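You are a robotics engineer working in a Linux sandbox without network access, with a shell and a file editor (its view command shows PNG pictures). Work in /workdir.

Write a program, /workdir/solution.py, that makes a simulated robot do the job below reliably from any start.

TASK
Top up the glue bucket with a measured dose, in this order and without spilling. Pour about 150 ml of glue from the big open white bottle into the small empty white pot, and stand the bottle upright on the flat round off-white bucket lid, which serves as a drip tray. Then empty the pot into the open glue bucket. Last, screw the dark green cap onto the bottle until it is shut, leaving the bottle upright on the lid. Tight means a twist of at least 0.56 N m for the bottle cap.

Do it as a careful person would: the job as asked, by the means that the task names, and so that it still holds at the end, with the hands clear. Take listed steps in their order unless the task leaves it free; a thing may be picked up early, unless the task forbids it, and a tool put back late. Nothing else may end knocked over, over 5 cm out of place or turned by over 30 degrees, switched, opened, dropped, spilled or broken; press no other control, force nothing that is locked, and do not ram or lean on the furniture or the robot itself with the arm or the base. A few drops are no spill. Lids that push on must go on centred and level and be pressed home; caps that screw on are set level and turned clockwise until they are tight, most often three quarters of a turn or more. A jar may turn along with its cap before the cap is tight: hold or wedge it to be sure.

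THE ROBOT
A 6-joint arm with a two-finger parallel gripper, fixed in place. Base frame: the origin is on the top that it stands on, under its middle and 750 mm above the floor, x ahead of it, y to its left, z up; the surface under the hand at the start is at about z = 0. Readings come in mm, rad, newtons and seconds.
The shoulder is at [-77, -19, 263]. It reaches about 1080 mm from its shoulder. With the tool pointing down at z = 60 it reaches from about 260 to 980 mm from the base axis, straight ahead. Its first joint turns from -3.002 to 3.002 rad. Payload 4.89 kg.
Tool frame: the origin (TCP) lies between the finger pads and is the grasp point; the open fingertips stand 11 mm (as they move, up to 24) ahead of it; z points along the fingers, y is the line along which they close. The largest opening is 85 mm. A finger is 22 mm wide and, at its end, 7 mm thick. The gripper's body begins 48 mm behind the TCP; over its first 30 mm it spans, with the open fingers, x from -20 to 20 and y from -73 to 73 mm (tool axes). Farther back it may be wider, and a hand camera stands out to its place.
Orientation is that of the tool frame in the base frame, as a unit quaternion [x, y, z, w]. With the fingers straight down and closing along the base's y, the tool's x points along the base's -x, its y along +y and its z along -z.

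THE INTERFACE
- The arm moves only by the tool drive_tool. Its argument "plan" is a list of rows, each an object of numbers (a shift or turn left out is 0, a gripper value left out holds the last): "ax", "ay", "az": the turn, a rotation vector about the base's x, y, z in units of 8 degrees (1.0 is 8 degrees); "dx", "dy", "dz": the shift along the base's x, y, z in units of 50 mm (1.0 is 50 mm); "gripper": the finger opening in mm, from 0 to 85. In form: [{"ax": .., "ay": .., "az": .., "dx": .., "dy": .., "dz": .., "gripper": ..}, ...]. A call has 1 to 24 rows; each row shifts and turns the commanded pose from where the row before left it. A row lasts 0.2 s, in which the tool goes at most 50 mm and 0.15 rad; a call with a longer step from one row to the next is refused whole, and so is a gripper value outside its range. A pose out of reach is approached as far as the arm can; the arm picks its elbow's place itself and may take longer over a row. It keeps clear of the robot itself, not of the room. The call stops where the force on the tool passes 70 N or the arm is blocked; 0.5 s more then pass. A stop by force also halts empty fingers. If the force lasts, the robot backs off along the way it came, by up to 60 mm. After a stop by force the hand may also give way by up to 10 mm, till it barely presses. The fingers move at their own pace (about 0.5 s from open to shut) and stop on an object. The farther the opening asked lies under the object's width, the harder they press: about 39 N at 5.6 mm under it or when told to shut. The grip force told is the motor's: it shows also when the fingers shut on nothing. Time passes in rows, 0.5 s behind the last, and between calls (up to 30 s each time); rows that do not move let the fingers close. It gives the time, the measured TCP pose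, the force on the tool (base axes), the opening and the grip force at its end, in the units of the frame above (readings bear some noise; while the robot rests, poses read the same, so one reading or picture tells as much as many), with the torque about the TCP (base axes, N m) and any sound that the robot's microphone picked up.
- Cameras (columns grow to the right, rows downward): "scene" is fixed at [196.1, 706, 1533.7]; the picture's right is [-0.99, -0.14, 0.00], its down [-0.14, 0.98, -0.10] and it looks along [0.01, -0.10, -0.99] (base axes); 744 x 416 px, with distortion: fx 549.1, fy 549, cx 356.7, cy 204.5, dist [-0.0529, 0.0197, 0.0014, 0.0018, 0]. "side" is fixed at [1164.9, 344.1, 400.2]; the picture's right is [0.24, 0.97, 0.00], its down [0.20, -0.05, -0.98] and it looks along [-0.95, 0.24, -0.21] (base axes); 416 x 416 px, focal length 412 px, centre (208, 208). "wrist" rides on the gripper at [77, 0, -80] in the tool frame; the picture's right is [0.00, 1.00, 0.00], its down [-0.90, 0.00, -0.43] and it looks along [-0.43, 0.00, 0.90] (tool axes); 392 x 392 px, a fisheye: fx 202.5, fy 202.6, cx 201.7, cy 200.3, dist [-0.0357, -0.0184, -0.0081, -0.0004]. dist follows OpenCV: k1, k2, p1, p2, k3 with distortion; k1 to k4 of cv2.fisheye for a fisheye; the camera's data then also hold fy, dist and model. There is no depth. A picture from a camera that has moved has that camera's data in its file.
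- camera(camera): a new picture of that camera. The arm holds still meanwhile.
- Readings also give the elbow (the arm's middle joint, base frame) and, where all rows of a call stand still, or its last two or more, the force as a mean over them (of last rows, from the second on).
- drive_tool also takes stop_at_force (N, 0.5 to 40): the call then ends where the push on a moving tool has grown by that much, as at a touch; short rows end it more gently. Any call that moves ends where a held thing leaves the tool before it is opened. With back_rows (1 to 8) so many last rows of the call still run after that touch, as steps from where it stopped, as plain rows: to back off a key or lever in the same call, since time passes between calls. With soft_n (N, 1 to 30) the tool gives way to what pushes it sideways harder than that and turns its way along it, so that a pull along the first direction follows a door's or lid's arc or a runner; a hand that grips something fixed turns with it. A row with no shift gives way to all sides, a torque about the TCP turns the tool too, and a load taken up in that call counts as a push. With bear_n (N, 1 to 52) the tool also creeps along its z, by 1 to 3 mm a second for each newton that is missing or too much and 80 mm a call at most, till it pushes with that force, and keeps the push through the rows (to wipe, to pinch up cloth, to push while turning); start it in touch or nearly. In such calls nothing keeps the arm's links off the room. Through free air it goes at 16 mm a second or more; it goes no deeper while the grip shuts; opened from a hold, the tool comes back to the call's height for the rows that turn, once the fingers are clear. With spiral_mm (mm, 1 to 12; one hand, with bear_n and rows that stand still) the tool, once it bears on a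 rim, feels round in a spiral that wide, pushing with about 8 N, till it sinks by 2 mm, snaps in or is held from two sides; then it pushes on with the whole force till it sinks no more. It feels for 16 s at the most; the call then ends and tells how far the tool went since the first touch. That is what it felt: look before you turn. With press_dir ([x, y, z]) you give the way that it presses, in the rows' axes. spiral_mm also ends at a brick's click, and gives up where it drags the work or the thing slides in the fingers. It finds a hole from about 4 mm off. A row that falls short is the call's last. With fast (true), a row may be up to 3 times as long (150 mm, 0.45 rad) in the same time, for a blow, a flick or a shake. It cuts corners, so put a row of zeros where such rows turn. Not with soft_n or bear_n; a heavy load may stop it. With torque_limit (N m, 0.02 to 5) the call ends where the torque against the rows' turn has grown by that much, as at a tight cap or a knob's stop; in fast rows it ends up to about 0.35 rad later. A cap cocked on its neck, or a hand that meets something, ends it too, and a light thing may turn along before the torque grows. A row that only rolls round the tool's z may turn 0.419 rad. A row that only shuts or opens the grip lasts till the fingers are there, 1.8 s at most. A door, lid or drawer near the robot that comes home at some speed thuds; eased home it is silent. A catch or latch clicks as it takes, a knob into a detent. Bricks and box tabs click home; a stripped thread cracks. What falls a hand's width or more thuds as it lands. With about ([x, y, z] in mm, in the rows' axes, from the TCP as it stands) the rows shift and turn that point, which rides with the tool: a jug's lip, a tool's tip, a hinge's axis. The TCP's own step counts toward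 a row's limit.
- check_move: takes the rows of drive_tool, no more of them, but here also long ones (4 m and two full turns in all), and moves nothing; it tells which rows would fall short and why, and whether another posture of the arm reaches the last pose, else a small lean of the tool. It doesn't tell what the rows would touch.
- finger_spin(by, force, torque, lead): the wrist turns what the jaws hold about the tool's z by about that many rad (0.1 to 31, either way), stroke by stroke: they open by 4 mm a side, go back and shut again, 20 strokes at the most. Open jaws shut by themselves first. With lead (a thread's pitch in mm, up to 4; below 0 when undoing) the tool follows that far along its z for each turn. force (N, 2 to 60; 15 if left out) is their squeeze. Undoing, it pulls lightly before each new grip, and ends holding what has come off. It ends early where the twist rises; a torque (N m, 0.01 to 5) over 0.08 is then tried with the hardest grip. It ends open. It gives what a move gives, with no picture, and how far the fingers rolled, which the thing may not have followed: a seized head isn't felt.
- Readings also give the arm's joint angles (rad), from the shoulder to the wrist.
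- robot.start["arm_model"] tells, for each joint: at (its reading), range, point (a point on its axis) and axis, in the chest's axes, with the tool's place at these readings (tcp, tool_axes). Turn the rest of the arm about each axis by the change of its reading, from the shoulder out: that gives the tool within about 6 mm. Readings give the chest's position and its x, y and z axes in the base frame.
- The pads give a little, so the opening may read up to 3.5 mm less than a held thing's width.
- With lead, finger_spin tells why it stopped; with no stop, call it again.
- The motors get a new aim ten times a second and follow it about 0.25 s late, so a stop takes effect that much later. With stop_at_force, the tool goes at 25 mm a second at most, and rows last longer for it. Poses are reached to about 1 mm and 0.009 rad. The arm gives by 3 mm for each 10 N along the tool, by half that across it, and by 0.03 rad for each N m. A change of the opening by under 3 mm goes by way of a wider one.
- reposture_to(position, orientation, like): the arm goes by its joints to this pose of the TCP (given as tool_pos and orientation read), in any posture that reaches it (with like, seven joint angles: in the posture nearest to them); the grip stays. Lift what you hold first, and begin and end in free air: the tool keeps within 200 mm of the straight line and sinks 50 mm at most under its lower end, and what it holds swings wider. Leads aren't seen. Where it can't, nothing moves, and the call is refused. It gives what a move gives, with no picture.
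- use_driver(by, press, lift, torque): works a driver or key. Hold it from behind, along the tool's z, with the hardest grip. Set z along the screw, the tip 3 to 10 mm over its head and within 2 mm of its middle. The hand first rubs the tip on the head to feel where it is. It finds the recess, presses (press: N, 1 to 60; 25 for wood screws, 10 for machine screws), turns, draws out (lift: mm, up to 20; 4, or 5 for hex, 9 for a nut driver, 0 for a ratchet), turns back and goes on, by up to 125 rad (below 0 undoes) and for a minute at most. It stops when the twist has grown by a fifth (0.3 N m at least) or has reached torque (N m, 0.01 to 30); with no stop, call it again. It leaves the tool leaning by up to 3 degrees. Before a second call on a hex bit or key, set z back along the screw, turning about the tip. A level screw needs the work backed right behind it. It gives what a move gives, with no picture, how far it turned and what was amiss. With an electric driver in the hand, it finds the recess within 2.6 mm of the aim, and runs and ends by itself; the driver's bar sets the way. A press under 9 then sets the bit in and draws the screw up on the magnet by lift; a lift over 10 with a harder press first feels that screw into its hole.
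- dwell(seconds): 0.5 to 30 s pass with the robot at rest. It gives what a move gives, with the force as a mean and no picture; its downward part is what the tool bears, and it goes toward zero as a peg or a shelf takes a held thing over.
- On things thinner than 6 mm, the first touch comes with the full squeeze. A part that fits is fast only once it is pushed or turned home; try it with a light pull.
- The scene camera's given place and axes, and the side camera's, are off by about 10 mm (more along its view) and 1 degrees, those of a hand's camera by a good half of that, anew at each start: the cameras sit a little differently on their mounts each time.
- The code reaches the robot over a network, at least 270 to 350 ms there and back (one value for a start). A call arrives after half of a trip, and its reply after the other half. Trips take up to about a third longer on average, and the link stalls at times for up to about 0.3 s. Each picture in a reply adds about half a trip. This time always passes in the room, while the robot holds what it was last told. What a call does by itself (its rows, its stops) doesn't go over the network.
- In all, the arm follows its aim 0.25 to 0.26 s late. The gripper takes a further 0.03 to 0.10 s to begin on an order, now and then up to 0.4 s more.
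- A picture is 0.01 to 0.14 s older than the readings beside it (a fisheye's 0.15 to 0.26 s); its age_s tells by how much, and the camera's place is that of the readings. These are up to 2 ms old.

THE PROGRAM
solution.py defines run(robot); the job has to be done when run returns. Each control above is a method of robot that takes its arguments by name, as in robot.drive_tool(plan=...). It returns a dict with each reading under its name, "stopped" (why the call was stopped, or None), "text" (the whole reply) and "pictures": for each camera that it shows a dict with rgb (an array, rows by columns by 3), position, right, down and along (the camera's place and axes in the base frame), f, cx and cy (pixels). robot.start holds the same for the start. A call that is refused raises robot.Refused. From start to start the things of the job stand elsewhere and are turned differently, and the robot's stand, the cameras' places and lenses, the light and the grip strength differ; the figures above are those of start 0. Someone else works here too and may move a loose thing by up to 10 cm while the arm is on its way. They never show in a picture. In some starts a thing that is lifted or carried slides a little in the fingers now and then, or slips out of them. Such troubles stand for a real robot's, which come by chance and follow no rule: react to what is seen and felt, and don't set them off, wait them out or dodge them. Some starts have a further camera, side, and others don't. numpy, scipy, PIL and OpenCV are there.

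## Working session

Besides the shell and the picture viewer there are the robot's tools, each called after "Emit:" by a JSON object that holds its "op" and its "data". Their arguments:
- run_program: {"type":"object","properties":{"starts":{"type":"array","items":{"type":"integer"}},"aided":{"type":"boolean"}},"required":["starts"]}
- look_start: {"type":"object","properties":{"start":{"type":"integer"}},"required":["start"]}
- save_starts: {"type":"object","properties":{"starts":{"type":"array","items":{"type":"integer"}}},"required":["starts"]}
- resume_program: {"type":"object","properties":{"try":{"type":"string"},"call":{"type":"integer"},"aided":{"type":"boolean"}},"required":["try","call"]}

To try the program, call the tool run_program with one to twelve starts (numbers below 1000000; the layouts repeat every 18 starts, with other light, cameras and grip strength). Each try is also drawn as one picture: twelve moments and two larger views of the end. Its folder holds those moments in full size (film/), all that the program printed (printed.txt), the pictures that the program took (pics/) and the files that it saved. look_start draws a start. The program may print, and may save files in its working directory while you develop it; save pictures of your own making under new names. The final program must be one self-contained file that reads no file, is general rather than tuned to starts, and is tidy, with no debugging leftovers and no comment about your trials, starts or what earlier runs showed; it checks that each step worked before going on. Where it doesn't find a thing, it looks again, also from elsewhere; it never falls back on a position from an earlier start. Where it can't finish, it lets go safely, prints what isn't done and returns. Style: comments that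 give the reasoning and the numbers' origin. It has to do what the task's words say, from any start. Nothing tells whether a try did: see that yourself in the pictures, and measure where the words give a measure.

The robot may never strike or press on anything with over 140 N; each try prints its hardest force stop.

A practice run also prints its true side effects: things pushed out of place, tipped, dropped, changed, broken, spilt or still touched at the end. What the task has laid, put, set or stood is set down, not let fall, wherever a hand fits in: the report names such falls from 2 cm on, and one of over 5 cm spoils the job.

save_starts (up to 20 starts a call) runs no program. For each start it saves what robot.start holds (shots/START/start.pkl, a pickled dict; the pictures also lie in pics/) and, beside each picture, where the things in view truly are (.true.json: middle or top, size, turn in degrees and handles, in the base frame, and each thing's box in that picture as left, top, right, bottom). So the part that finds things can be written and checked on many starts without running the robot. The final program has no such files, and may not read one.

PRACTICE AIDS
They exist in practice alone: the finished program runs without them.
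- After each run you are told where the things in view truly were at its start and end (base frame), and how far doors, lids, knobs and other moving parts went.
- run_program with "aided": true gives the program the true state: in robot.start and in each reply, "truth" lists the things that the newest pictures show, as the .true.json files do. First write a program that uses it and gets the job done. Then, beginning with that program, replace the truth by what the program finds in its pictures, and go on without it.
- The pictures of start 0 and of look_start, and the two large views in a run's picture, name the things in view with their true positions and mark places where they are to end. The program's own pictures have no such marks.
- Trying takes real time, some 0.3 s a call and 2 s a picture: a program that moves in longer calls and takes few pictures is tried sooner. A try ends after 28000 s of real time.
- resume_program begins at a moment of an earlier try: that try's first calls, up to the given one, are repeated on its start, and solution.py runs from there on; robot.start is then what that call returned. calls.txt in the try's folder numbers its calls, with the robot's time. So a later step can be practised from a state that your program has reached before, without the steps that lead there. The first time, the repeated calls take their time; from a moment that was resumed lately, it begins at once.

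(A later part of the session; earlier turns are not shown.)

```bash
cd /workdir/src; cat p1_geom.py p2_see.py p4_arm.py
```

```text
# ---------------------------------------------------------------- geometry

UP = np.array([0.0, 0.0, 1.0])
FLAT = np.array([1.0, 1.0, 0.0])
rad = np.radians
norm = np.linalg.norm


def heading(angle):
    """Level unit vector(s) at an angle from the base's x."""
    return np.stack([np.cos(angle), np.sin(angle), np.zeros_like(angle, float)], -1)


def level_gap(a, b):
    """Distance between points, seen from above."""
    return norm((a - b) * FLAT, axis=-1)


def bearing(v):
    return np.arctan2(v[..., 1], v[..., 0])


def wrap(angle):
    return (angle + np.pi) % (2 * np.pi) - np.pi


def turn(rotvec):
    return Rotation.from_rotvec(rotvec).as_matrix()


def turn_between(a, b):
    """Rotation vector, in base axes, that takes orientation a to b."""
    return Rotation.from_matrix(b @ np.swapaxes(a, -1, -2)).as_rotvec()


def axes(z, x):
    return np.stack([x, np.cross(z, x), z], -1)


class Pose(NamedTuple):
    p: np.ndarray
    R: np.ndarray

    def shifted(self, by):
        return Pose(self.p + by, self.R)

    def backed(self, by):
        """Drawn back along the fingers."""
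        return self.shifted(-by * self.R[:, 2])

    def turned(self, rotvec, pivot):
        Q = turn(rotvec)
        return Pose(pivot + Q @ (self.p - pivot), Q @ self.R)

    def rolled(self, angle):
        """Turned clockwise, as seen from above."""
        return self.turned(-angle * UP, self.p)


def leaning(toward, lean=0.0):
    """Fingers down, pointing by `lean` toward a heading. The camera is on the
    side that they point to, so it is the upper side."""
    ahead = heading(toward)
    return axes(np.sin(lean) * ahead - np.cos(lean) * UP, np.cos(lean) * ahead + np.sin(lean) * UP)


def line(a, b, step=45.0, angle=0.14):
    """Poses on the straight way from a to b, without a. The default steps lie
    just under a row's limits of 50 mm and 0.15 rad."""
    rotvec = turn_between(a.R, b.R)
    n = int(np.ceil(max(norm(b.p - a.p) / step, norm(rotvec) / angle, 1)))
    return [Pose(a.p + (b.p - a.p) * k / n, turn(rotvec * k / n) @ a.R) for k in range(1, n + 1)]


# -------------------------------------------------------------- kinematics
# Lengths and ranges are those of robot.start["arm_model"]. The joints are the
# six that move: base, shoulder, elbow and three of the wrist.

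SHOULDER = np.array([60.0, 0.0, 263.0])
UPPER_ARM, FOREARM, SIDE_STEP, WRIST_STEP, HAND = 425.0, 392.2, 133.3, 99.7, 242.0
JOINT_LOW = np.array([-2.96, -1.65, 0.04, -1.15, -2.96, -3.05])
JOINT_HIGH = np.array([2.96, 1.95, 2.86, 4.76, 2.96, 3.05])
MOVING = [0, 1, 3, 4, 5, 6]


def dot(a, b):
    return (a * b).sum(-1)


def solve(poses):
    """Joint angles (n, 6), elbow up, for a list of poses or a pose of arrays;
    NaN where out of reach."""
    p, R = poses if isinstance(poses, Pose) else map(np.array, zip(*poses))
    z = R[:, :, 2]
    wrist = p - HAND * z - SHOULDER
    with np.errstate(invalid="ignore"):
        q1 = wrap(bearing(wrist) - np.arcsin(SIDE_STEP / norm(wrist[:, :2], axis=1)))
        out, side = heading(q1), heading(q1 + np.pi / 2)
        q5 = np.arccos(dot(z, side))
        pitch = np.arctan2(-z[:, 2], dot(z, out))
        link = np.sin(pitch)[:, None] * out + np.cos(pitch)[:, None] * UP
        end = wrist - WRIST_STEP * link
        r, h = dot(end, out), end[:, 2]
        q3 = np.arccos((r * r + h * h - UPPER_ARM ** 2 - FOREARM ** 2) / (2 * UPPER_ARM * FOREARM))
    q2 = np.arctan2(r, h) - np.arctan2(FOREARM * np.sin(q3), UPPER_ARM + FOREARM * np.cos(q3))
    q4 = wrap(q2 + q3 + np.pi / 2 - pitch - 1.8) + 1.8  # 1.8 is the middle of its range
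    q6 = np.arctan2(dot(R[:, :, 1], link), -dot(R[:, :, 0], link))
    return np.column_stack([q1, q2, q3, q4, q5, q6])


def forward(q):
    """TCP (n, 3), tool axes (n, 3, 3) and balls (n, m, 3) along the arm's links."""
    q1, q2, q3, q4, q5, q6 = (q[:, i, None] for i in range(6))
    out, side = heading(q[:, 0]), heading(q[:, 0] + np.pi / 2)

    def ray(angle):
        return np.sin(angle) * out + np.cos(angle) * UP

    pitch = q2 + q3 + np.pi / 2 - q4
    elbow = SHOULDER + UPPER_ARM * ray(q2)
    end = elbow + FOREARM * ray(q2 + q3)
    wrist = end + SIDE_STEP * side + WRIST_STEP * ray(pitch)
    z = np.cos(q5) * side + np.sin(q5) * ray(pitch + np.pi / 2)
    x = -np.cos(q6) * ray(pitch) - np.sin(q6) * np.cross(z, ray(pitch))
    balls = [SHOULDER + (elbow - SHOULDER) * k + 137 * side for k in (0.5, 0.75, 1)]
    balls += [elbow + (end - elbow) * k for k in (0, 0.25, 0.5, 0.75, 1)]
    balls += [end + SIDE_STEP * side, wrist]
    return wrist + HAND * z, axes(z, x), np.stack(balls, 1)
# ------------------------------------------------------------------ seeing

class Thing(NamedTuple):
    """An upright round thing. `rings` are the (height, radius) of its outlines,
    the sharpest first; `edge` tells how that one looks from inside outward."""
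    name: str
    radius: float
    height: float
    rings: tuple
    edge: str


# Sizes in mm, as measured on the things.
BUCKET = Thing("bucket", 93, 190, ((190, 89.5),), "line")
LID = Thing("lid", 101, 9, ((6, 101),), "bright")
POT = Thing("pot", 55, 90, ((90, 54),), "line")
BOTTLE = Thing("bottle", 50, 238, ((238, 19), (219, 21), (160, 50)), "line")
CAP = Thing("cap", 22, 16, ((10, 22),), "dark")
THINGS = (LID, BUCKET, BOTTLE, POT, CAP)  # the easiest to see first
# Changes of brightness from pixel to pixel that count as half an edge: just
# over the grain for thin rims, and over a soft shadow's for the cap.
FAINT = {"line": 0.015, "bright": 0.03, "dark": 0.07}


class View:
    """A picture with its camera. `mount` (3 mm, 3 rad, in the camera's own
    axes) corrects the camera's given place."""

    def __init__(self, picture, mount=np.zeros(6)):
        self.picture = picture
        self.fisheye = picture.get("model") == "fisheye"
        self.focal = np.array([picture["f"], picture.get("fy", picture["f"])])
        self.middle = np.array([picture["cx"], picture["cy"]])
        self.dist = np.array(picture.get("dist", np.zeros(5)), float)
        self.rgb = np.asarray(picture["rgb"], np.float32)
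        self.correct(mount)

    def correct(self, mount):
        given = np.column_stack([self.picture[k] for k in ("right", "down", "along")])
        self.place = self.picture["position"] + given @ mount[:3]
        self.axes = given @ turn(mount[3:])

    def righted(self, tilt, pivot):
        """The view turned with the room, so that what leans by `tilt` about a pivot stands upright."""
        view = View(self.picture)
        view.place, view.axes = Pose(self.place, self.axes).turned(-tilt, pivot)
        return view

    def local(self, points):
        return (points - self.place) @ self.axes

    def on_level(self, local_ray, z):
        ray = self.axes @ local_ray
        return self.place + ray * (z - self.place[2]) / ray[2]

    def pixels(self, points):
        """Where points fall in the picture, and whether they are in view."""
        x, y, z = np.moveaxis(self.local(points), -1, 0)
        k = self.dist
        off_axis = np.arctan2(np.hypot(x, y), z)
        if self.fisheye:
            gain = off_axis * np.polyval([*k[3::-1], 1], off_axis ** 2) / (np.hypot(x, y) + 1e-9)
            x, y = x * gain, y * gain
        else:
            x, y = x / np.maximum(z, 1), y / np.maximum(z, 1)
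            r2 = x * x + y * y
            gain = np.polyval([k[4], k[1], k[0], 1], r2)
            x, y = (x * gain + 2 * k[2] * x * y + k[3] * (r2 + 2 * x * x),
                    y * gain + 2 * k[3] * x * y + k[2] * (r2 + 2 * y * y))
        uv = np.float32(np.stack([x, y], -1) * self.focal + self.middle)
        # The fisheye's image circle ends 1 rad off its axis. The open fingers
        # reach up to 0.13 rad under the axis, the gripper's body to 0.55 rad.
        seen = (off_axis < 1.0) & (uv > 2).all(-1) & (uv < np.array(self.rgb.shape[1::-1]) - 3).all(-1)
        if self.fisheye:
            seen &= (y < 0.13) | ((y < 0.55) & (abs(x) < 0.28))
        return uv, seen

    def whiteness(self, points, thing=None):
        """Log of the weakest colour channel: differences don't depend on exposure.
        For the cap, green counts as darker still, which tells it from its shadow."""
        uv, seen = self.pixels(points)
        rgb = np.log(cv2.remap(self.rgb, uv, None, cv2.INTER_LINEAR) + 15)
        return (4 * rgb[..., 0] - 3 * rgb[..., 1] if thing is CAP else rgb.min(-1)), seen

    def footprint(self, point):
        """Size of a pixel at a point, in mm."""
        return norm(point - self.place) / self.focal[0]


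def grid(middle, reach, step):
    ticks = np.arange(-round(reach / step), round(reach / step) + 1) * step
    x, y = np.meshgrid(middle[0] + ticks, middle[1] + ticks, indexing="ij")
    return np.stack([x, y, np.zeros_like(x)], -1)


def correlate(image, kernel):
    return cv2.filter2D(np.float32(image), -1, np.float32(kernel), borderType=cv2.BORDER_CONSTANT)


def likeness(view, thing, places, step):
    """For a grid of places: how much the view looks as if the thing stood
    there (1 at best), and which share of its outlines would be in view.

    The picture is laid out flat at a ring's height, where the ring is a circle
    of known size, and the edges that run along such a circle are counted."""
    score = share = 0
    for z, radius in thing.rings:
        image, seen = view.whiteness(places + z * UP, thing)
        slope = ndimage.gaussian_filter(image, 0.8, (1, 0)) + 1j * ndimage.gaussian_filter(image, 0.8, (0, 1))
        slope *= seen / np.hypot(abs(slope), FAINT[thing.edge])
        offsets = grid((0, 0), radius + 4 * step, step)
        outward = np.exp(1j * bearing(offsets))
        ring = np.exp(-0.5 * ((norm(offsets, axis=-1) - radius) / max(step, 0.02 * radius)) ** 2)
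        ring /= ring.sum()
        if thing.edge == "line":  # squared, a slope counts alike on both sides of a line
            slope, outward = slope ** 2, outward ** 2
        elif thing.edge == "bright":
            outward = -outward
        score += correlate(slope.real, ring * outward.real) + correlate(slope.imag, ring * outward.imag)
        share += correlate(seen, ring)
    return score / len(thing.rings), share / len(thing.rings)


def search(views, thing, middle, reach, step, taken=()):
    """The likeliest place of a thing in the views together, and its likeness.
    `taken` lists (thing, place) of others, which it can't stand in."""
    places = grid(middle, reach + thing.radius + 4 * step, step) + middle[2] * UP
    score, share = np.sum([likeness(v, thing, places, step) for v in views], 0)
    score /= np.maximum(share, 0.8 if len(views) == 1 else 1.6)  # a glimpse counts for less
    score[level_gap(places, middle) > reach] = 0
    for other, place in taken:
        if abs(place[2] - middle[2]) <= LID.height:
            score[level_gap(places, place) < other.radius + thing.radius - 15] = 0
    best = np.unravel_index(score.argmax(), score.shape)
    return places[best], score[best]


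class Fit(NamedTuple):
    place: np.ndarray
    radius: float
    share: float  # of the whole outline, that lies on the circle


def fit_ring(view, thing, place):
    """Fit a circle to a thing's sharpest outline, to a fraction of a pixel."""
    z, radius = thing.rings[0]
    ring = place + z * UP
    unit = max(view.footprint(ring), 0.015 * radius)
    spokes = heading(np.arange(90) * 2 * np.pi / 90)
    # Seen aslant, the cap's outline is drawn out by its side, less its rounded edges.
    sight = ring - view.place
    bulge = (thing is CAP) * 0.4 * thing.height * abs(spokes @ sight / sight[2])
    for half in (3.5, 2.0):
        radii = radius + np.arange(-half - 2, half + 2.01, 0.125) * unit
        image, seen = view.whiteness(ring + spokes[:, None] * (radii + bulge[:, None])[..., None], thing)
        response = ndimage.gaussian_filter(image, (0.7, 7), (0, 2 if thing.edge == "line" else 1),
                                           mode=("wrap", "nearest"))[:, 16:-16]
        peak = (response if thing.edge == "dark" else -response).argmax(1)
        use = seen.all(1) & (peak > 0) & (peak < response.shape[1] - 1)
        if use.sum() < 25:
            return Fit(place, radius, 0.0)
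        excess = radii[16:-16][peak][use] - radius

        def misfit(x):  # shift in x and y, and growth of the radius, which is held back a little
            return np.append(excess - spokes[use, :2] @ x[:2] - x[2], x[2]) / unit

        x = optimize.least_squares(misfit, np.zeros(3), loss="cauchy", f_scale=0.4).x
        ring, radius = ring + np.append(x[:2], 0), radius + x[2]
    return Fit(ring - z * UP, radius, (abs(misfit(x)[:-1]) < 0.6).sum() / len(spokes))


def best_fit(view, thing, place):
    """A fit reaches only 3 pixels, and from close by the search can be 6 off."""
    fit = fit_ring(view, thing, place)
    if 0.15 < fit.share < 0.8:
        offsets = [offset for offset in grid((0, 0), 6, 3).reshape(-1, 3) if 0 < norm(offset) < 7]
        fit = max([fit] + [fit_ring(view, thing, place + offset) for offset in offsets], key=lambda fit: fit.share)
    return fit
# --------------------------------------------------------------------- arm

GIVE = 0.3  # mm for each N on a hand that points down, at the least; far out it is twice that


class Trouble(Exception):
    """A step did not work; it may be tried again from a safe state."""


class Spill(Exception):
    """The open bottle has had a bad fall. No new try mends that."""


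class Arm:
    """The robot's controls in terms of poses. Rows count from the commanded
    pose, which `aim` follows."""

    def __init__(self, robot):
        self.robot = robot
        self.read(robot.start)
        self.aim = self.pose

    def read(self, reply):
        self.pose = Pose(np.array(reply["tool_pos"], float), Rotation.from_quat(reply["orientation"]).as_matrix())
        self.q = np.array(reply["joint angles"])[MOVING]
        self.width = reply["grip_width"]
        self.force = np.array(reply.get("mean force", reply["force"]))
        self.torque = np.array(reply["ft_torque"])

    def attempt(self, poses, opening=None, **options):
        """One row for each pose. Gives why the arm stopped early, or None."""
        for first in range(0, len(poses), 24):
            rows = poses[first:first + 24]
            plan = []
            for a, b in zip([self.aim] + rows, rows):
                step = np.append(turn_between(a.R, b.R) / rad(8), (b.p - a.p) / 50)
                plan.append(dict(zip(("ax", "ay", "az", "dx", "dy", "dz"), step.round(6).tolist())))
            if opening is not None:
                plan[0]["gripper"] = float(opening)
            try:
                reply = self.robot.drive_tool(plan=plan, **options)
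            except self.robot.Refused as refusal:
                return "the move was refused: %s" % refusal
            self.read(reply)
            stopped, self.aim = reply["stopped"], rows[-1]
            if not stopped and (norm(self.pose.p - self.aim.p) > 15 + 2.5 * GIVE * norm(self.force)
                                or norm(turn_between(self.pose.R, self.aim.R)) > 0.12):
                stopped = "the arm fell short"
            if stopped:
                self.aim = self.pose
                return stopped
        return None

    def follow(self, poses, opening=None, **options):
        stopped = self.attempt(poses, opening, **options)
        if stopped:
            raise Trouble(stopped)

    def go(self, pose, step=45.0):
        self.follow(line(self.aim, pose, step))

    def retreat(self, pose, step=25.0):
        """Go on through a stop: fingers that spring back are taken for a lost hold."""
        for _ in range(3):
            if not self.attempt(line(self.aim, pose, step)):
                break

    def settle(self, pose, step=20.0):
        """Go to a pose, then take out the millimetre or two by which it is missed."""
        self.go(pose, step)
        self.aim = self.pose
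        self.go(pose)

    def touch(self, pose, force, step=5.0):
        """Go toward a pose until something pushes back. Tells whether it did."""
        stopped = self.attempt(line(self.aim, pose, step), stop_at_force=force)
        if stopped and "as much as was asked" not in stopped:
            raise Trouble(stopped)
        return bool(stopped)

    def push(self, force, roll=0.0):
        """Bend the arm nearer to a straight push down, and roll the hand meanwhile.
        Still rows give a mean force, but a twist would creep away during them."""
        aim = self.aim.shifted((self.force - force * UP) * GIVE).rolled(roll)
        self.follow(line(self.aim, aim, 3) + [aim] * (0 if roll else 3))

    def grip(self, opening):
        self.attempt([self.aim], opening)

    def rest(self, seconds):
        self.read(self.robot.dwell(seconds=seconds))

    def picture(self, camera):
        return self.robot.camera(camera=camera)["pictures"][camera]


def joint_path(corners):
    """Joint angles along straight lines between corners, close enough for rows."""
    path = []
    for a, b in zip(corners, corners[1:]):
        if path and (a == b).all():
            continue
        count = 8
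        for _ in range(3):
            q = np.linspace(a, b, count + 1)
            p, R, _ = forward(q)
            longest = max(norm(np.diff(p, axis=0), axis=1).max() / 45,
                          norm(turn_between(R[:-1], R[1:]), axis=1).max() / 0.135)
            count = max(int(np.ceil(count * longest)), 1)
        path.append(np.linspace(a, b, count + 1)[1:])
    return np.vstack(path)


def poses_of(path):
    return [Pose(p, R) for p, R, _ in zip(*forward(path))]
```

```bash
cd /workdir/src; cat p3_world.py p5_plan.py; cat tr.py
```

```text
# ------------------------------------------------------------------- world

CELL = 15.0
CLUTTER_TOP = 375.0  # the stacks of card are up to 360 mm high
FOAM_HEIGHT = 30.0
BUCKET_FLOOR = 4.0
# Balls round the arm's links, in the order of forward().
LINK_RADII = np.array([60, 60, 65, 60, 45, 45, 45, 60, 60, 60.0])
# A post stands behind the robot. By check_move, the upper arm meets it when the
# middle of its last ball enters this outline.
POST = ConvexHull([(-216, 5), (-176, 16), (-151, 22), (-132, 17), (-118, -24), (-105, -110), (-105, -160),
                   (-330, -160)]).equations


def beyond(outline, points):
    """How far points lie outside a convex outline, seen from above."""
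    return (points[:, :2] @ outline[:, :2].T + outline[:, 2]).max(1)


def arm_balls(q, opening):
    """Middles (n, m, 3) and radii (m) of balls that cover the arm and the hand.
    The hand's follow the gripper's given sizes and the camera's place."""
    p, R, links = forward(q)
    hand = [(0, 0, -95, 44), (0, 0, -140, 44), (0, 0, -190, 46), (77, 0, -92, 30), (45, 0, -115, 28)]
    for side in (-1, 1):
        hand += [(0, side * (opening / 2 + 4), 12 - opening / 8, 12), (0, side * (opening / 2 + 14), -22, 17),
                 (0, side * (opening / 5 + 35), -58, 22)]
    hand = np.array(hand, float)
    middles = p[:, None] + hand[:, :3] @ np.swapaxes(R, 1, 2)
    return np.concatenate([links, middles], 1), np.append(LINK_RADII, hand[:, 3])


class World:
    """Where the job's things stand, and how high the clutter round them is."""

    def __init__(self):
        self.places = {}
        self.mounts = np.zeros((2, 6))  # of the scene camera and of the wrist camera
        self.cells = grid(SHOULDER, 1150, CELL)
        self.levels = np.arange(CELL, CLUTTER_TOP + 1, CELL)
        self.votes = np.zeros((2, len(self.levels)) + self.cells.shape[:2])
        self.foam = []
        self.bench = None  # the edges of an area that is known to be bench
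        self.set_heights(np.where(level_gap(self.cells, SHOULDER) > 200, CLUTTER_TOP, 0))

    def view(self, picture):
        return View(picture, self.mounts[int(picture.get("model") == "fisheye")])

    def others(self, thing):
        return [(other, place) for other, place in self.places.items() if other is not thing]

    def in_bucket(self, foot):
        return level_gap(foot, self.places[BUCKET]) < BUCKET.radius

    def under(self, foot):
        """The point under `foot` on the bench, on the lid, or on the bucket's floor."""
        on_lid = level_gap(foot, self.places[LID]) < LID.radius
        return foot * FLAT + (BUCKET_FLOOR if self.in_bucket(foot) else on_lid * LID.height) * UP

    def put(self, thing, foot):
        self.places[thing] = foot * FLAT if thing in (LID, BUCKET) else self.under(foot)

    def rivals(self, thing):
        """The others in whose place a thing can't be standing. Something may stand
        on the lid, and in the bucket if it has slipped out over it."""
        def stacked(other, place):
            if BUCKET in (thing, other):
                return thing in self.places and level_gap(place, self.places[thing]) < BUCKET.radius
            return LID in (thing, other)

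        return [(other, place) for other, place in self.others(thing) if not stacked(other, place)]

    def even(self, thing, foot):
        """Whether a thing would stand level under `foot`."""
        return (level_gap(foot, self.places[LID]) < LID.radius - thing.radius - 5
                or self.ground(thing.radius + 8, thing)(foot[None])[0] == 0)

    def calibrate(self, sightings):
        """Find the cameras' mounts and the things' places that make all
        sightings (view, thing, ray) agree. Turned round on the wrist, a camera's
        error turns along, which tells it from an error of a place."""
        things = list(dict.fromkeys(thing for _, thing, _ in sightings))
        spread = np.array([[12, 12, 25, 0.02, 0.02, 0.02], [5, 5, 5, 0.01, 0.01, 0.01]])  # as the maker says

        def misfit(x):
            self.mounts = x[:12].reshape(2, 6)
            self.places.update(zip(things, np.pad(x[12:].reshape(-1, 2), ((0, 0), (0, 1)))))
            errors = [(self.mounts / spread).ravel()]
            for view, thing, ray in sightings:
                view.correct(self.mounts[int(view.fisheye)])
                seen = view.on_level(ray, thing.rings[0][0])
                errors.append((seen - self.places[thing])[:2] / (0.25 * view.footprint(seen)))
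            return np.concatenate(errors)

        guess = np.concatenate([self.mounts.ravel()] + [self.places[thing][:2] for thing in things])
        misfit(optimize.least_squares(misfit, guess, loss="soft_l1", x_scale="jac").x)

    def carve(self, view, q):
        """Let a view vote for each block of space on whether it is card, which
        is orange to brown. A block that shows anything else from some side is
        air, unless the arm or one of the things hides it there."""
        middles, radii = arm_balls(q[None], 85)
        balls = list(zip(middles[0], radii + 15))[:len(LINK_RADII) if view.fisheye else None]
        for thing, place in self.places.items():
            balls += [(place + z * UP, thing.radius + 12) for z in np.arange(thing.height - 30, 20, -30)]
        depth = np.full(view.rgb.shape[:2], np.inf, np.float32)
        for middle, radius in sorted(balls, key=lambda ball: -norm(ball[0] - view.place)):
            if view.local(middle)[2] > radius:
                cv2.circle(depth, view.pixels(middle)[0].astype(int).tolist(), int(radius / view.footprint(middle)),
                           float(norm(middle - view.place)), -1)
        rgb = cv2.GaussianBlur(view.rgb, (0, 0), 1.0)
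        red, blue = rgb[..., 0], rgb[..., 2]
        warmth, lit = (red - blue) / (red + blue + 10), red > 70
        card = warmth > np.median(warmth[lit]) + 0.17  # card is 0.25 to 0.5 over the bench, its tape 0.1
        look = np.float32(np.dstack([card, lit & ~ndimage.binary_dilation(card, iterations=3), depth]))
        for level, z in enumerate(self.levels):
            uv, seen = view.pixels(self.cells + z * UP)
            found = cv2.remap(look, uv, None, cv2.INTER_NEAREST)
            seen &= norm(self.cells + z * UP - view.place, axis=-1) < found[..., 2]
            self.votes[:, level] += np.moveaxis(found[..., :2], -1, 0) * seen
            if z == FOAM_HEIGHT:  # the foam strip is told by being much whiter than the bench beside it
                white = view.whiteness(self.cells + z * UP)[0]
                self.foam.append(np.where(seen, ndimage.white_tophat(white, 6), np.nan))

    def settle(self):
        """Turn the votes into heights."""
        card, air = self.votes
        solid = card >= 4 * air
        # Card doesn't float: nearly all blocks under a solid one are solid too.
        borne = np.cumsum(~solid, 0) <= self.levels[:, None, None] / CELL / 8
        heights = ((solid & borne & (card > 0)) * self.levels[:, None, None]).max(0)
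        # Flat orange wrappers leave thin spikes: nothing under 45 mm wide is tall.
        heights = np.maximum(ndimage.grey_opening(heights, 3), np.minimum(heights, 10))
        foam = np.ma.masked_invalid(self.foam)
        foam = (foam.count(0) > 1) & (np.ma.median(foam, 0).filled(0) > 0.25)
        # The strip is straight and 240 mm long. Bare bench between two dark things is pale too, but in short patches.
        offsets = grid((0, 0), 5, 1)
        bars = [(abs(offsets @ across - 0.5) < 1) & (norm(offsets, axis=-1) < 5.3)
                for across in heading(rad(np.arange(0, 180, 10.0)))]
        foam = np.any([ndimage.binary_opening(foam, bar) for bar in bars], 0)
        for thing, place in self.places.items():
            away = norm(self.cells - place, axis=-1) - thing.radius
            heights = np.where(away > 10, heights, 0)
            foam &= away > 30
        heights = np.maximum(heights, FOAM_HEIGHT * foam)
        # The robot's own foot plate.
        on_plate = (abs(self.cells[..., 0]) < 150) & (abs(self.cells[..., 1]) < 175)
        self.set_heights(np.where(on_plate, 110, heights))
        # Bench and floor look alike, but between the things and the robot there is bench.
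        self.bench = ConvexHull([(0, 0)] + [place[:2] for place in self.places.values()]).equations

    def off_bench(self, points):
        """How far points may lie beyond the bench's edge."""
        return np.maximum(beyond(self.bench, points), 0)

    def set_heights(self, heights):
        self.heights = heights
        levels = np.arange(0, 600, CELL)[:, None, None]
        self.distances = ndimage.distance_transform_edt(levels >= np.where(heights > 20, heights + 1, 0), CELL)

    def cell_of(self, points):
        return np.moveaxis((points - self.cells[0, 0])[..., :2] / CELL, -1, 0)

    def ground(self, radius, thing=None):
        """A function that gives the height of the highest thing under a disc,
        leaving out `thing`."""
        disc = norm(grid((0, 0), radius, CELL), axis=-1) <= radius
        heights = ndimage.grey_dilation(self.heights, footprint=disc)

        def height(points):
            under = ndimage.map_coordinates(heights, self.cell_of(points), order=0, mode="nearest")
            for other, place in self.others(thing):
                near = level_gap(points, place) < radius + other.radius
                under = np.maximum(under, near * (place[2] + other.height))
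            return under

        return height

    def rooms(self, q, opening, thing=None):
        """For each posture, the least gap in mm between the arm and all but
        `thing`; far below zero if the arm can't take it."""
        possible = ((q > JOINT_LOW + 0.03) & (q < JOINT_HIGH - 0.03)).all(1)
        q = np.nan_to_num(q)
        middles, radii = arm_balls(q, opening)
        gaps = ndimage.map_coordinates(self.distances, [middles[..., 2] / CELL, *self.cell_of(middles)],
                                       order=1, mode="nearest") - CELL / 2
        for other, place in self.others(thing):
            beside = level_gap(middles, place) - other.radius
            above = middles[..., 2] - place[2] - other.height
            gaps = np.minimum(gaps, np.hypot(np.maximum(beside, 0), np.maximum(above, 0)))
        gaps = np.minimum(gaps, middles[..., 2]) - radii
        gaps[:, -6:][middles[:, -6:, 2] < 60] = np.inf  # the fingers may come down to the bench
        # Joints race near the stretched elbow and the straight wrist, and the
        # folded elbow brings the hand near the robot. 100 mm to the rad rates
        # that like a gap.
        awkward = np.min([q[:, 2] - 0.1, 2.9 - q[:, 2], 1.3 - abs(q[:, 4] - np.pi / 2)], 0)
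        return np.where(possible, np.min([gaps.min(1), beyond(POST, middles[:, 2]), 100 * awkward], 0), -1000)

    def room(self, q, opening, thing=None):
        """The least room over a run of postures, which must not leap."""
        return -1000 if abs(np.diff(q, axis=0)).max(initial=0) > 1 else self.rooms(q, opening, thing).min()
# ---------------------------------------------------------------- planning

MARGIN = 6.0  # least gap round the arm's balls, which are generous themselves
STAND_OFF = 110.0  # from so far back the wrist camera has a grip's place in its middle
LIFT = 19.0  # things are carried this low, so that one that slips out stays upright
HEADINGS = rad(np.arange(0, 360, 10.0))


class Grip(NamedTuple):
    """How a thing is held by a hand that points toward some heading."""
    thing: Thing
    lean: float  # of the fingers toward the heading
    bank: float  # of the hand about the heading
    left: float  # TCP from the thing's axis
    over: float  # TCP from the thing's foot
    opening: float  # on the way in and out
    width: float  # read when it is held
    girth: float  # radius to keep free round the thing while it is carried
    sag: float = 0.0  # by which it hangs lower than it was taken

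    def pose(self, foot, toward):
        return Pose(foot + self.left * heading(toward + np.pi / 2) + self.over * UP,
                    turn(self.bank * heading(toward)) @ leaning(toward, self.lean))

    def stance(self, pose):
        """The reverse: the held thing's foot and the heading."""
        plain = self.pose(np.zeros(3), 0.0)
        turned = pose.R @ plain.R.T
        return pose.p - turned @ plain.p, bearing(turned[:, 0])

    def room(self, world, poses):
        return world.room(solve(poses), self.width, self.thing)

    def room_to_pass(self, world, start, end):
        return world.room(solve(line(start, end, 20)), self.opening, self.thing)

    def room_to_take(self, world, foot, toward):
        pose = self.pose(foot, toward)
        return self.room_to_pass(world, pose.backed(STAND_OFF + 20), pose)


# The bottle is wider than the gripper opens, so it is held by its 22 mm long
# neck. Leaning 60 degrees, the pads' lower edge just clears the shoulder. Its
# 11.5 N make it creep down in the fingers by 4 mm, and bend the arm by 2.
NECK_GRIP = Grip(BOTTLE, rad(60), 0.0, 0.0, 232.5, 85, 38, 62, 6.0)
# A flatter hand keeps the camera back from what stands behind the neck.
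NECK_GRIPS = [NECK_GRIP, NECK_GRIP._replace(lean=rad(82), over=229.5)]
# The pot is too wide as well. Its wall, which slopes by 0.1 rad, is pinched at one
# side, where the inner finger stays out of the glue as it runs to the lip.
WALL_GRIPS = [Grip(POT, rad(45), -0.1 * side, 49.5 * side, 82, 36, 7, 67) for side in (1, -1)]
# Shut on the cap, the fingertips stand 22 mm ahead of the TCP, 2 mm over the bench.
CAP_GRIP = Grip(CAP, 0.0, 0.0, 0.0, 24, 70, 43.6, 60)
# Close beside something tall, the hand has to lean away from it.
CAP_GRIPS = [CAP_GRIP] + [CAP_GRIP._replace(lean=rad(lean), over=26.5) for lean in (30, -30)]

# A kilogram of glue would twist the bottle's neck out of the fingers, so it is
# tipped over the bucket's rim as a rest, with its foot 50 mm deep in the bucket.
REST = 87.0  # the rim's inner radius
FOOT_IN_BUCKET = 140.0
POUR_REACH = 293.0  # bucket to pot: the mouth ends 275 mm out, and the stream falls a little ahead
STEEPEST = 94.0  # degrees
POT_TILT = 110.0  # degrees; the pot's lower wall then slopes down by 26


def bottle_over(bucket, toward):
    """The foot of the bottle as it hangs in the bucket's mouth, 20 mm clear of the rim."""
    return bucket + (REST - BOTTLE.radius - 20) * heading(toward) + FOOT_IN_BUCKET * UP


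def bottle_tipped(bucket, toward, degrees):
    ahead = heading(toward)
    upright = NECK_GRIP.pose(bottle_over(bucket, toward) + 20 * ahead, toward)
    rim = bucket + REST * ahead + BUCKET.height * UP
    return [upright.turned(np.cross(UP, ahead) * rad(d), rim) for d in degrees]


def bottle_wedged(bucket, toward):
    """Mouth and tilt of a bottle that has slipped into the bucket and leans toward a
    heading, with its shoulder on the rim and its foot against the opposite wall."""
    return bucket + 75 * heading(toward) + 237 * UP, np.cross(UP, heading(toward)) * rad(28.5)


def bottle_fished(grip, bucket, foot, tilt, toward):
    """The hand's poses as it rights such a bottle and lifts it out. The glue buoys
    it up meanwhile, so its weight doesn't twist the neck in the fingers."""
    upright = bucket + (BUCKET_FLOOR + 10) * UP
    shares = np.linspace(1, 0, 13)
    feet = upright + np.outer(shares, foot - upright)
    poses = [grip.pose(foot, toward).turned(share * tilt, foot) for share, foot in zip(shares, feet)]
    return poses + line(poses[-1], grip.pose(bucket + (BUCKET.height + LIFT + grip.sag) * UP, toward), 10)


def pot_over(bucket, toward):
    """The pot's foot before it is tipped: its far lip is 10 mm past the
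    bucket's middle, and it is 31 mm over the rim, in case it slides."""
    return bucket + (10 - POT.radius) * heading(toward) + (BUCKET.height + 31) * UP


def pot_tipped(grip, bucket, toward, degrees):
    """The pot turns about its far lip, which sinks as the pot's foot rises."""
    foot = pot_over(bucket, toward)
    lip = foot + POT.radius * heading(toward) + POT.height * UP
    return [grip.pose(foot, toward).turned(np.cross(UP, heading(toward)) * rad(d), lip)
            .shifted(-POT.height * (1 - max(np.cos(rad(d)), 0.1)) * UP) for d in degrees]


def cap_turning(middle, toward, side):
    """The hand's poses as it turns the cap by a quarter about the line between the
    pads. It leans from 55 to -35 degrees, as its body and its camera allow. The
    cap sits by the fingertips' corner that is lowest when it lies flat: `side` is
    -1 where it begins flat, and 1 where it ends flat."""
    leans = [leaning(toward, lean) for lean in rad(np.linspace(55, -35, 13))]
    return [Pose(middle - R @ (6.5 * side, 0, 17.5), R) for R in leans]


def plan_travel(world, start, goal):
    """Postures for the empty hand from one posture to another. The arm is
    raised at either end, so that the hand crosses over all that someone might
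    move meanwhile, and farther where the way isn't free."""
    def raised(q):
        by = np.array([0, 0.1, 0.2, 0.3, 0.4, 0.55, 0.75, 1.0])
        shoulder = np.minimum(by, max(q[1] + 0.2, 0))  # farther back than -0.2 rad is the post
        options = q - np.outer(shoulder, [0, 1, -1, 0, 0, 0]) - np.outer(by, [0, 0, 1, 1, 0, 0])
        return list(enumerate(options[forward(options)[0][:, 2] > BOTTLE.height + 45]))

    need = min(MARGIN, world.room(start[None], 85) - 1)
    for (_, up), (_, down) in sorted(product(raised(start), raised(goal)), key=lambda pair: pair[0][0] + pair[1][0]):
        path = joint_path([start, up, down, goal])
        if world.room(path, 85) >= need:
            return path
    return None


def carrying_height(world, grip, girth, feet):
    """Over tall things, 12 mm more allow for a slide in the fingers."""
    ground = world.ground(girth, grip.thing)(feet)
    return ground + LIFT + grip.sag + 12 * (ground > 50)


def plan_route(world, grip, start, goal):
    """The cheapest way to carry a thing from one stance (foot, heading) to
    another: short, roomy, and round what is in the way rather than over it.
    A heading of None is free. Gives the cost, the feet and the headings."""
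    (first, first_toward), (last, last_toward) = start, goal
    along = bearing(last - first)
    steps = max(round(level_gap(first, last) / 30), 1)
    side = 8  # nodes, 30 mm apart, beside the straight way and beyond its ends
    lengthwise = np.concatenate([np.arange(-side, 0) * 30.0, np.linspace(0, level_gap(first, last), steps + 1),
                                 level_gap(first, last) + np.arange(1, side + 1) * 30.0])
    a, b, towards = np.meshgrid(lengthwise, np.arange(-side, side + 1) * 30.0,
                                HEADINGS + (last_toward or 0), indexing="ij")
    nodes, towards = np.arange(a.size).reshape(a.shape), towards.ravel()
    feet = first * FLAT + np.outer(a, heading(along)) + np.outer(b, heading(along + np.pi / 2))
    feet[:, 2] = carrying_height(world, grip, grip.girth + 10, feet)
    q = solve(grip.pose(feet, towards))
    rooms = world.rooms(q, grip.width, grip.thing)
    toll = feet[:, 2] / LIFT + (25 / np.maximum(rooms, MARGIN)) ** 2 + world.off_bench(feet) / 30
    toll[rooms <= MARGIN] = np.inf

    def ends(candidates, foot, toward):
        """Cost of beginning or ending with each heading."""
        if toward is not None:
            return np.where(abs(wrap(towards[candidates] - toward)) < rad(5.01), 1.0, np.inf)
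        room = np.array([grip.room_to_take(world, foot, t) for t in towards[candidates]])
        return np.where(room > MARGIN, 6000 / np.maximum(room, MARGIN), np.inf)

    firsts, lasts = nodes[side, side], nodes[side + steps, side]
    source = nodes.size
    edges = [(np.full(len(firsts), source), firsts, ends(firsts, first, first_toward))]
    for step in product((-1, 0, 1), repeat=3):
        if step > (0, 0, 0):  # each pair of neighbours once; only the headings wrap round
            one, other = nodes[1:-1, 1:-1].ravel(), np.roll(nodes, step, (0, 1, 2))[1:-1, 1:-1].ravel()
            swing = abs(q[one] - q[other]).max(1)
            cost = (np.hypot(level_gap(feet[one], feet[other]), 80 * swing)) * (toll[one] + toll[other]) / 2
            edges.append((one, other, np.where(swing < 0.8, cost, np.inf)))
    one, other, cost = (np.concatenate(part) for part in zip(*edges))
    use = np.isfinite(cost)
    graph = sparse.csr_matrix((cost[use], (one[use], other[use])), shape=(source + 1, source + 1))
    costs, before = dijkstra(graph, directed=False, indices=source, return_predecessors=True)
    costs = costs[lasts] + ends(lasts, last, last_toward)
    way = [lasts[costs.argmin()]]
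    if np.isinf(costs.min()):
        return np.inf, None, None
    while before[way[0]] != source:
        way.insert(0, before[way[0]])
    return costs.min(), feet[way], np.unwrap(towards[way])


def along_route(world, grip, start, feet, towards):
    """Poses from a stance along a route, with its corners rounded. The thing
    rises before a step and sinks after it, with two still rows between, as the
    arm would cut that corner. It stays under the route's generous heights if the
    arm has room for that."""
    track = np.column_stack([feet * FLAT, towards])
    track[1:-1] = (track[:-2] + 2 * track[1:-1] + track[2:]) / 4
    track[0] = *(start[0] * FLAT), start[1]

    def carried_at(heights):
        poses = [grip.pose(*start)]
        for k in range(1, len(track)):
            for node in track[k - 1:k + 1]:
                pose = grip.pose(node[:3] + max(heights[k - 1:k + 1]) * UP, node[3])
                last = poses[-1]
                if norm(pose.p - last.p) > 0.01 or norm(pose.R - last.R) > 0.001:
                    rise = (pose.p - last.p)[2]
                    poses += [last] * 2 * int(rise < -3) + line(last, pose, 25, 0.1) + [pose] * 2 * int(rise > 3)
        return poses[1:]

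    low = carrying_height(world, grip, grip.girth, track[:, :3])
    return max(carried_at(low), carried_at(np.maximum(low, feet[:, 2])),
               key=lambda poses: min(grip.room(world, poses), MARGIN))


def pour_room(world, toward):
    """How much room there is for pouring from the bucket's rim toward a heading."""
    bucket = world.places[BUCKET]
    under = bucket + np.linspace(0, POUR_REACH, 12)[:, None] * heading(toward)
    if (ndimage.map_coordinates(world.heights, world.cell_of(under), order=0) > FOOT_IN_BUCKET).any():
        return -1000
    above = NECK_GRIP.pose(bottle_over(bucket, toward) + 80 * UP, toward)
    return NECK_GRIP.room(world, [above] + bottle_tipped(bucket, toward, np.linspace(0, STEEPEST, 24)))


def plan_pour(world):
    """The pot's place for the pour: on bare bench, where the arm has most room,
    even if the pot comes to stand a little to one side."""
    step = rad(1.5)
    towards = np.arange(0, 2 * np.pi, step)
    spots = world.places[BUCKET] + POUR_REACH * heading(towards)
    under, close, near = (world.ground(POT.radius + gap, POT)(spots) for gap in (3, 13, 35))
    at_lid = level_gap(spots, world.places[LID]) < LID.radius + POT.radius  # its foot is 9 mm narrower
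    options = []
    for k in np.flatnonzero((under <= 10) & ~at_lid):  # 10 mm: flat wrappers, bearable but not liked
        rooms = [pour_room(world, towards[k] + off) for off in (0, -step, step)]
        if rooms[0] >= MARGIN:
            crowding = 100 * (close[k] > 10) + 1.5 * close[k] + 0.5 * min(near[k], 16)
            options.append((np.clip(min(rooms), -20, 40) - crowding, k))
    if not options:
        raise Trouble("no free place for the pot beside the bucket")
    return spots[max(options)[1]]


def plan_fishing(world, q, foot, tilt):
    """The roomiest grip and poses for lifting the bottle out of the bucket, among
    those to which there is a way from the posture q."""
    options = []
    for grip, toward in product(NECK_GRIPS, HEADINGS):
        poses = bottle_fished(grip, world.places[BUCKET], foot, tilt, toward)
        room = min(grip.room(world, poses), grip.room_to_pass(world, poses[0].backed(STAND_OFF), poses[0]))
        options.append((room, grip, poses))
    for room, grip, poses in sorted(options, key=lambda option: -option[0]):
        if (room >= MARGIN / 2 and plan_travel(world, q, solve([poses[0].backed(STAND_OFF)])[0]) is not None
                and plan_route(world, grip, grip.stance(poses[-1]), (place_on_lid(world), None))[1] is not None):
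            return grip, poses
    raise Trouble("no room to lift the bottle out of the bucket")


def place_on_lid(world):
    """The lid's middle, or a little nearer if the hand can't reach over that."""
    out = world.places[LID] - SHOULDER * FLAT
    return world.places[LID] - np.clip(norm(out) - 855, 0, 28) * out / norm(out) + LID.height * UP


def plan_emptying(world):
    """The roomiest few grips and stances for tipping the pot into the bucket."""
    bucket = world.places[BUCKET]
    clutter = world.ground(POT.radius + 20, POT)
    options = []
    for grip, toward in product(WALL_GRIPS, HEADINGS):
        foot = pot_over(bucket, toward)
        room = grip.room(world, pot_tipped(grip, bucket, toward, np.linspace(0, POT_TILT, 20)))
        if room >= MARGIN and clutter(foot[None])[0] <= foot[2] - 20:
            options.append((room, grip, (foot, toward)))
    options.sort(key=lambda option: -option[0])
    return [option[1:] for option in options[:8] if option[0] >= min(0.6 * options[0][0], 25)]


def plan_turning(world):
    """The nearest place on bare bench where the cap can be turned over, and the
    heading for it. Where it lies already, less room will do."""
    here = world.places[CAP]
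    spots = grid(here, 450, 30).reshape(-1, 3)
    # The bench may end right behind the things, but not within a hand's width beside them.
    on_bench = world.off_bench(spots) <= 70 * (norm(spots, axis=1) < norm(world.places[LID]) + LID.radius)
    spots = spots[on_bench & (world.ground(70, CAP)(spots) == 0)]
    options = [(spot, 12) for spot in spots[level_gap(spots, here).argsort()]]
    if world.ground(60, CAP)(here[None])[0] == 0:
        options.insert(0, (here, MARGIN))
    for spot, need in options:
        room, toward = max((min(CAP_GRIP.room(world, cap_turning(spot + 10 * UP, toward, -1)),
                                CAP_GRIP.room_to_take(world, spot, toward)), toward) for toward in HEADINGS)
        if room > need:
            return spot, toward
    raise Trouble("no room to turn the cap over")
# rebuild the surveyed world of a run from its saved pictures
exec(open('tl.py').read()+open('p3_world.py').read()+open('p4_arm.py').read()+open('p5_plan.py').read()+open('p6_hand.py').read())
np.set_printoptions(linewidth=220,suppress=True,precision=1)
def q_of(pic):
    C=np.column_stack([pic[k] for k in ('right','down','along')])
    M=np.array([[0,1,0],[-.9,0,-.43],[-.43,0,.9]]).T; u,_,vt=np.linalg.svd(M); M=u@vt
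    R=C@M.T; p=np.array(pic['position'])-R@(77,0,-80)
    return solve([Pose(p,R)])[0]
def replay(run):
    fs=sorted(glob.glob(f'../runs/{run}/pics/*.png'))
    first={k:loadpic(f'../runs/{run}/pics/000_{k}.png') for k in ('scene','wrist')}
    rest=[f for f in fs if not f.split('/')[-1].startswith('000')]
    class A:
        q=q_of(first['wrist'])
        def picture(s,cam):
            f=rest.pop(0); assert cam in f,(cam,f); p=loadpic(f)
            for k in ('position','right','down','along'): p[k]=np.array(p[k])
            if cam=='wrist': s.q=q_of(p)
            return p
    w=Worker.__new__(Worker); w.arm=A(); w.world=World()
    for k in ('position','right','down','along'): first['scene'][k]=np.array(first['scene'][k])
    w.first_scene=(first['scene'],w.arm.q); w.travel=w.travel_to=lambda *a,**k:None
    w.survey(); return w
def hmap(world,f):
    h=world.heights; im=cv2.applyColorMap(np.uint8(np.clip(h/375*255,0,255)),cv2.COLORMAP_JET); im[h==0]=(255,255,255); im[(h>0)&(h<=10)]=(200,200,200)
    for t,p in world.places.items():
        c=world.cell_of(p); cv2.circle(im,(int(c[1]),int(c[0])),int(t.radius/CELL),(0,0,0),1)
    im=cv2.resize(im[::-1].transpose(1,0,2).copy(),None,fx=4,fy=4,interpolation=cv2.INTER_NEAREST); cv2.imwrite(f,im); return im
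```

```bash
cd /workdir/src; cat tl.py; ls ../runs | tail -30; ls ../shots | tr '\n' ' '; ls ../runs/053_start120 ../runs/053_start120/pics | head -40; cat ../runs/053_start120/printed.txt | head -20; nproc
```

```text
exec(open('head.py').read()+open('p1_geom.py').read()+open('p2_see.py').read())
import pickle,json,glob,time
from PIL import Image
NM={'bucket':'glue bucket','lid':'bucket lid','pot':'glue pot','bottle':'glue refill bottle'}
def load(s):
    st=pickle.load(open(f'../shots/{s}/start.pkl','rb'))
    T={}
    for f in glob.glob(f'../shots/{s}/pics/*.true.json'):
        for t in json.load(open(f))['things']: T[t['name']]=np.array(t['centre'])*FLAT
    return st,T
def loadpic(f):
    d=json.load(open(f[:-4]+'.json')); d['rgb']=np.array(Image.open(f).convert('RGB')); return d
049_start115
050_start1
050_start108
050_start111
050_start112
050_start115
050_start14
050_start3
050_start7
051_start112
051_start14
051_start3
051_start7
052_start1
052_start12
052_start14
052_start2
052_start7
053_start120
053_start121
053_start122
053_start123
053_start124
053_start125
053_start126
053_start127
053_start128
053_start129
053_start130
053_start133
0 1 10 11 12 13 14 15 16 17 2 3 4 5 6 7 8 9 ../runs/053_start120:
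calls.txt
film
film.png
log.txt
pics
printed.txt
solution.py

../runs/053_start120/pics:
000_scene.json
000_scene.png
000_side.json
000_side.png
000_wrist.json
000_wrist.png
005_wrist.json
005_wrist.png
007_wrist.json
007_wrist.png
010_wrist.json
010_wrist.png
012_wrist.json
012_wrist.png
015_wrist.json
015_wrist.png
017_wrist.json
017_wrist.png
020_wrist.json
020_wrist.png
022_wrist.json
022_wrist.png
025_wrist.json
025_wrist.png
027_wrist.json
027_wrist.png
030_wrist.json
030_wrist.png
032_wrist.json
032_wrist.png
Looking for the lid from elsewhere.
Looking for the lid from elsewhere.
Looking for the lid from elsewhere.
Looking for the lid from elsewhere.
Trouble while trying to find the things: no free way for the hand.
Looking for the lid from elsewhere.
Looking for the lid from elsewhere.
Looking for the lid from elsewhere.
Looking for the lid from elsewhere.
Trouble while trying to find the things: no free way for the hand.
Looking for the lid from elsewhere.
Looking for the lid from elsewhere.
Looking for the lid from elsewhere.
Looking for the lid from elsewhere.
Trouble while trying to find the things: no free way for the hand.
Looking for the lid from elsewhere.
Looking for the lid from elsewhere.
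Looking for the lid from elsewhere.
Looking for the lid from elsewhere.
Trouble while trying to find the things: no free way for the hand.
2
```

```bash
cd /workdir; ls shots/0 shots/0/pics; cat shots/0/pics/000_scene.true.json | head -c 1500; echo; cat runs/053_start120/pics/000_scene.json
```

```text
shots/0:
pics
start.pkl

shots/0/pics:
000_scene.json
000_scene.png
000_scene.true.json
000_side.json
000_side.png
000_side.true.json
000_wrist.json
000_wrist.png
000_wrist.true.json
{"time_s": 0.0, "things": [{"name": "glue refill bottle", "centre": [284.0, 853.0, 119.0], "size": [100.0, 100.0, 238.0], "yaw": 54.0, "tilt": 0, "foot_top_z": [0.0, 238.0], "box": [294, 288, 337, 332]}, {"name": "glue pot", "centre": [618.0, 678.0, 45.0], "size": [110.0, 107.0, 90.0], "yaw": -1.0, "tilt": 0, "foot_top_z": [0.0, 90.0], "box": [181, 203, 226, 245]}, {"name": "bucket lid", "centre": [288.0, 659.0, 5.0], "size": [202.0, 202.0, 9.0], "yaw": -175.0, "tilt": 0, "foot_top_z": [0.0, 9.0], "box": [291, 200, 364, 272]}, {"name": "glue bucket", "centre": [319.0, 323.0, 95.0], "size": [185.0, 182.0, 190.0], "yaw": -172.0, "tilt": 0, "foot_top_z": [0.0, 190.0], "box": [293, 61, 370, 144]}]}
{"position": [199.2, 784.1, 1153.3], "right": [-0.5243, -0.8516, 0.0], "down": [-0.8364, 0.5149, -0.1881], "along": [0.1601, -0.0986, -0.9822], "f": 434.6, "cx": 356.7, "cy": 204.5, "fy": 434.5, "dist": [-0.0529, 0.0197, 0.0014, 0.0018, 0], "model": "radial", "age_s": 0.088}
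```

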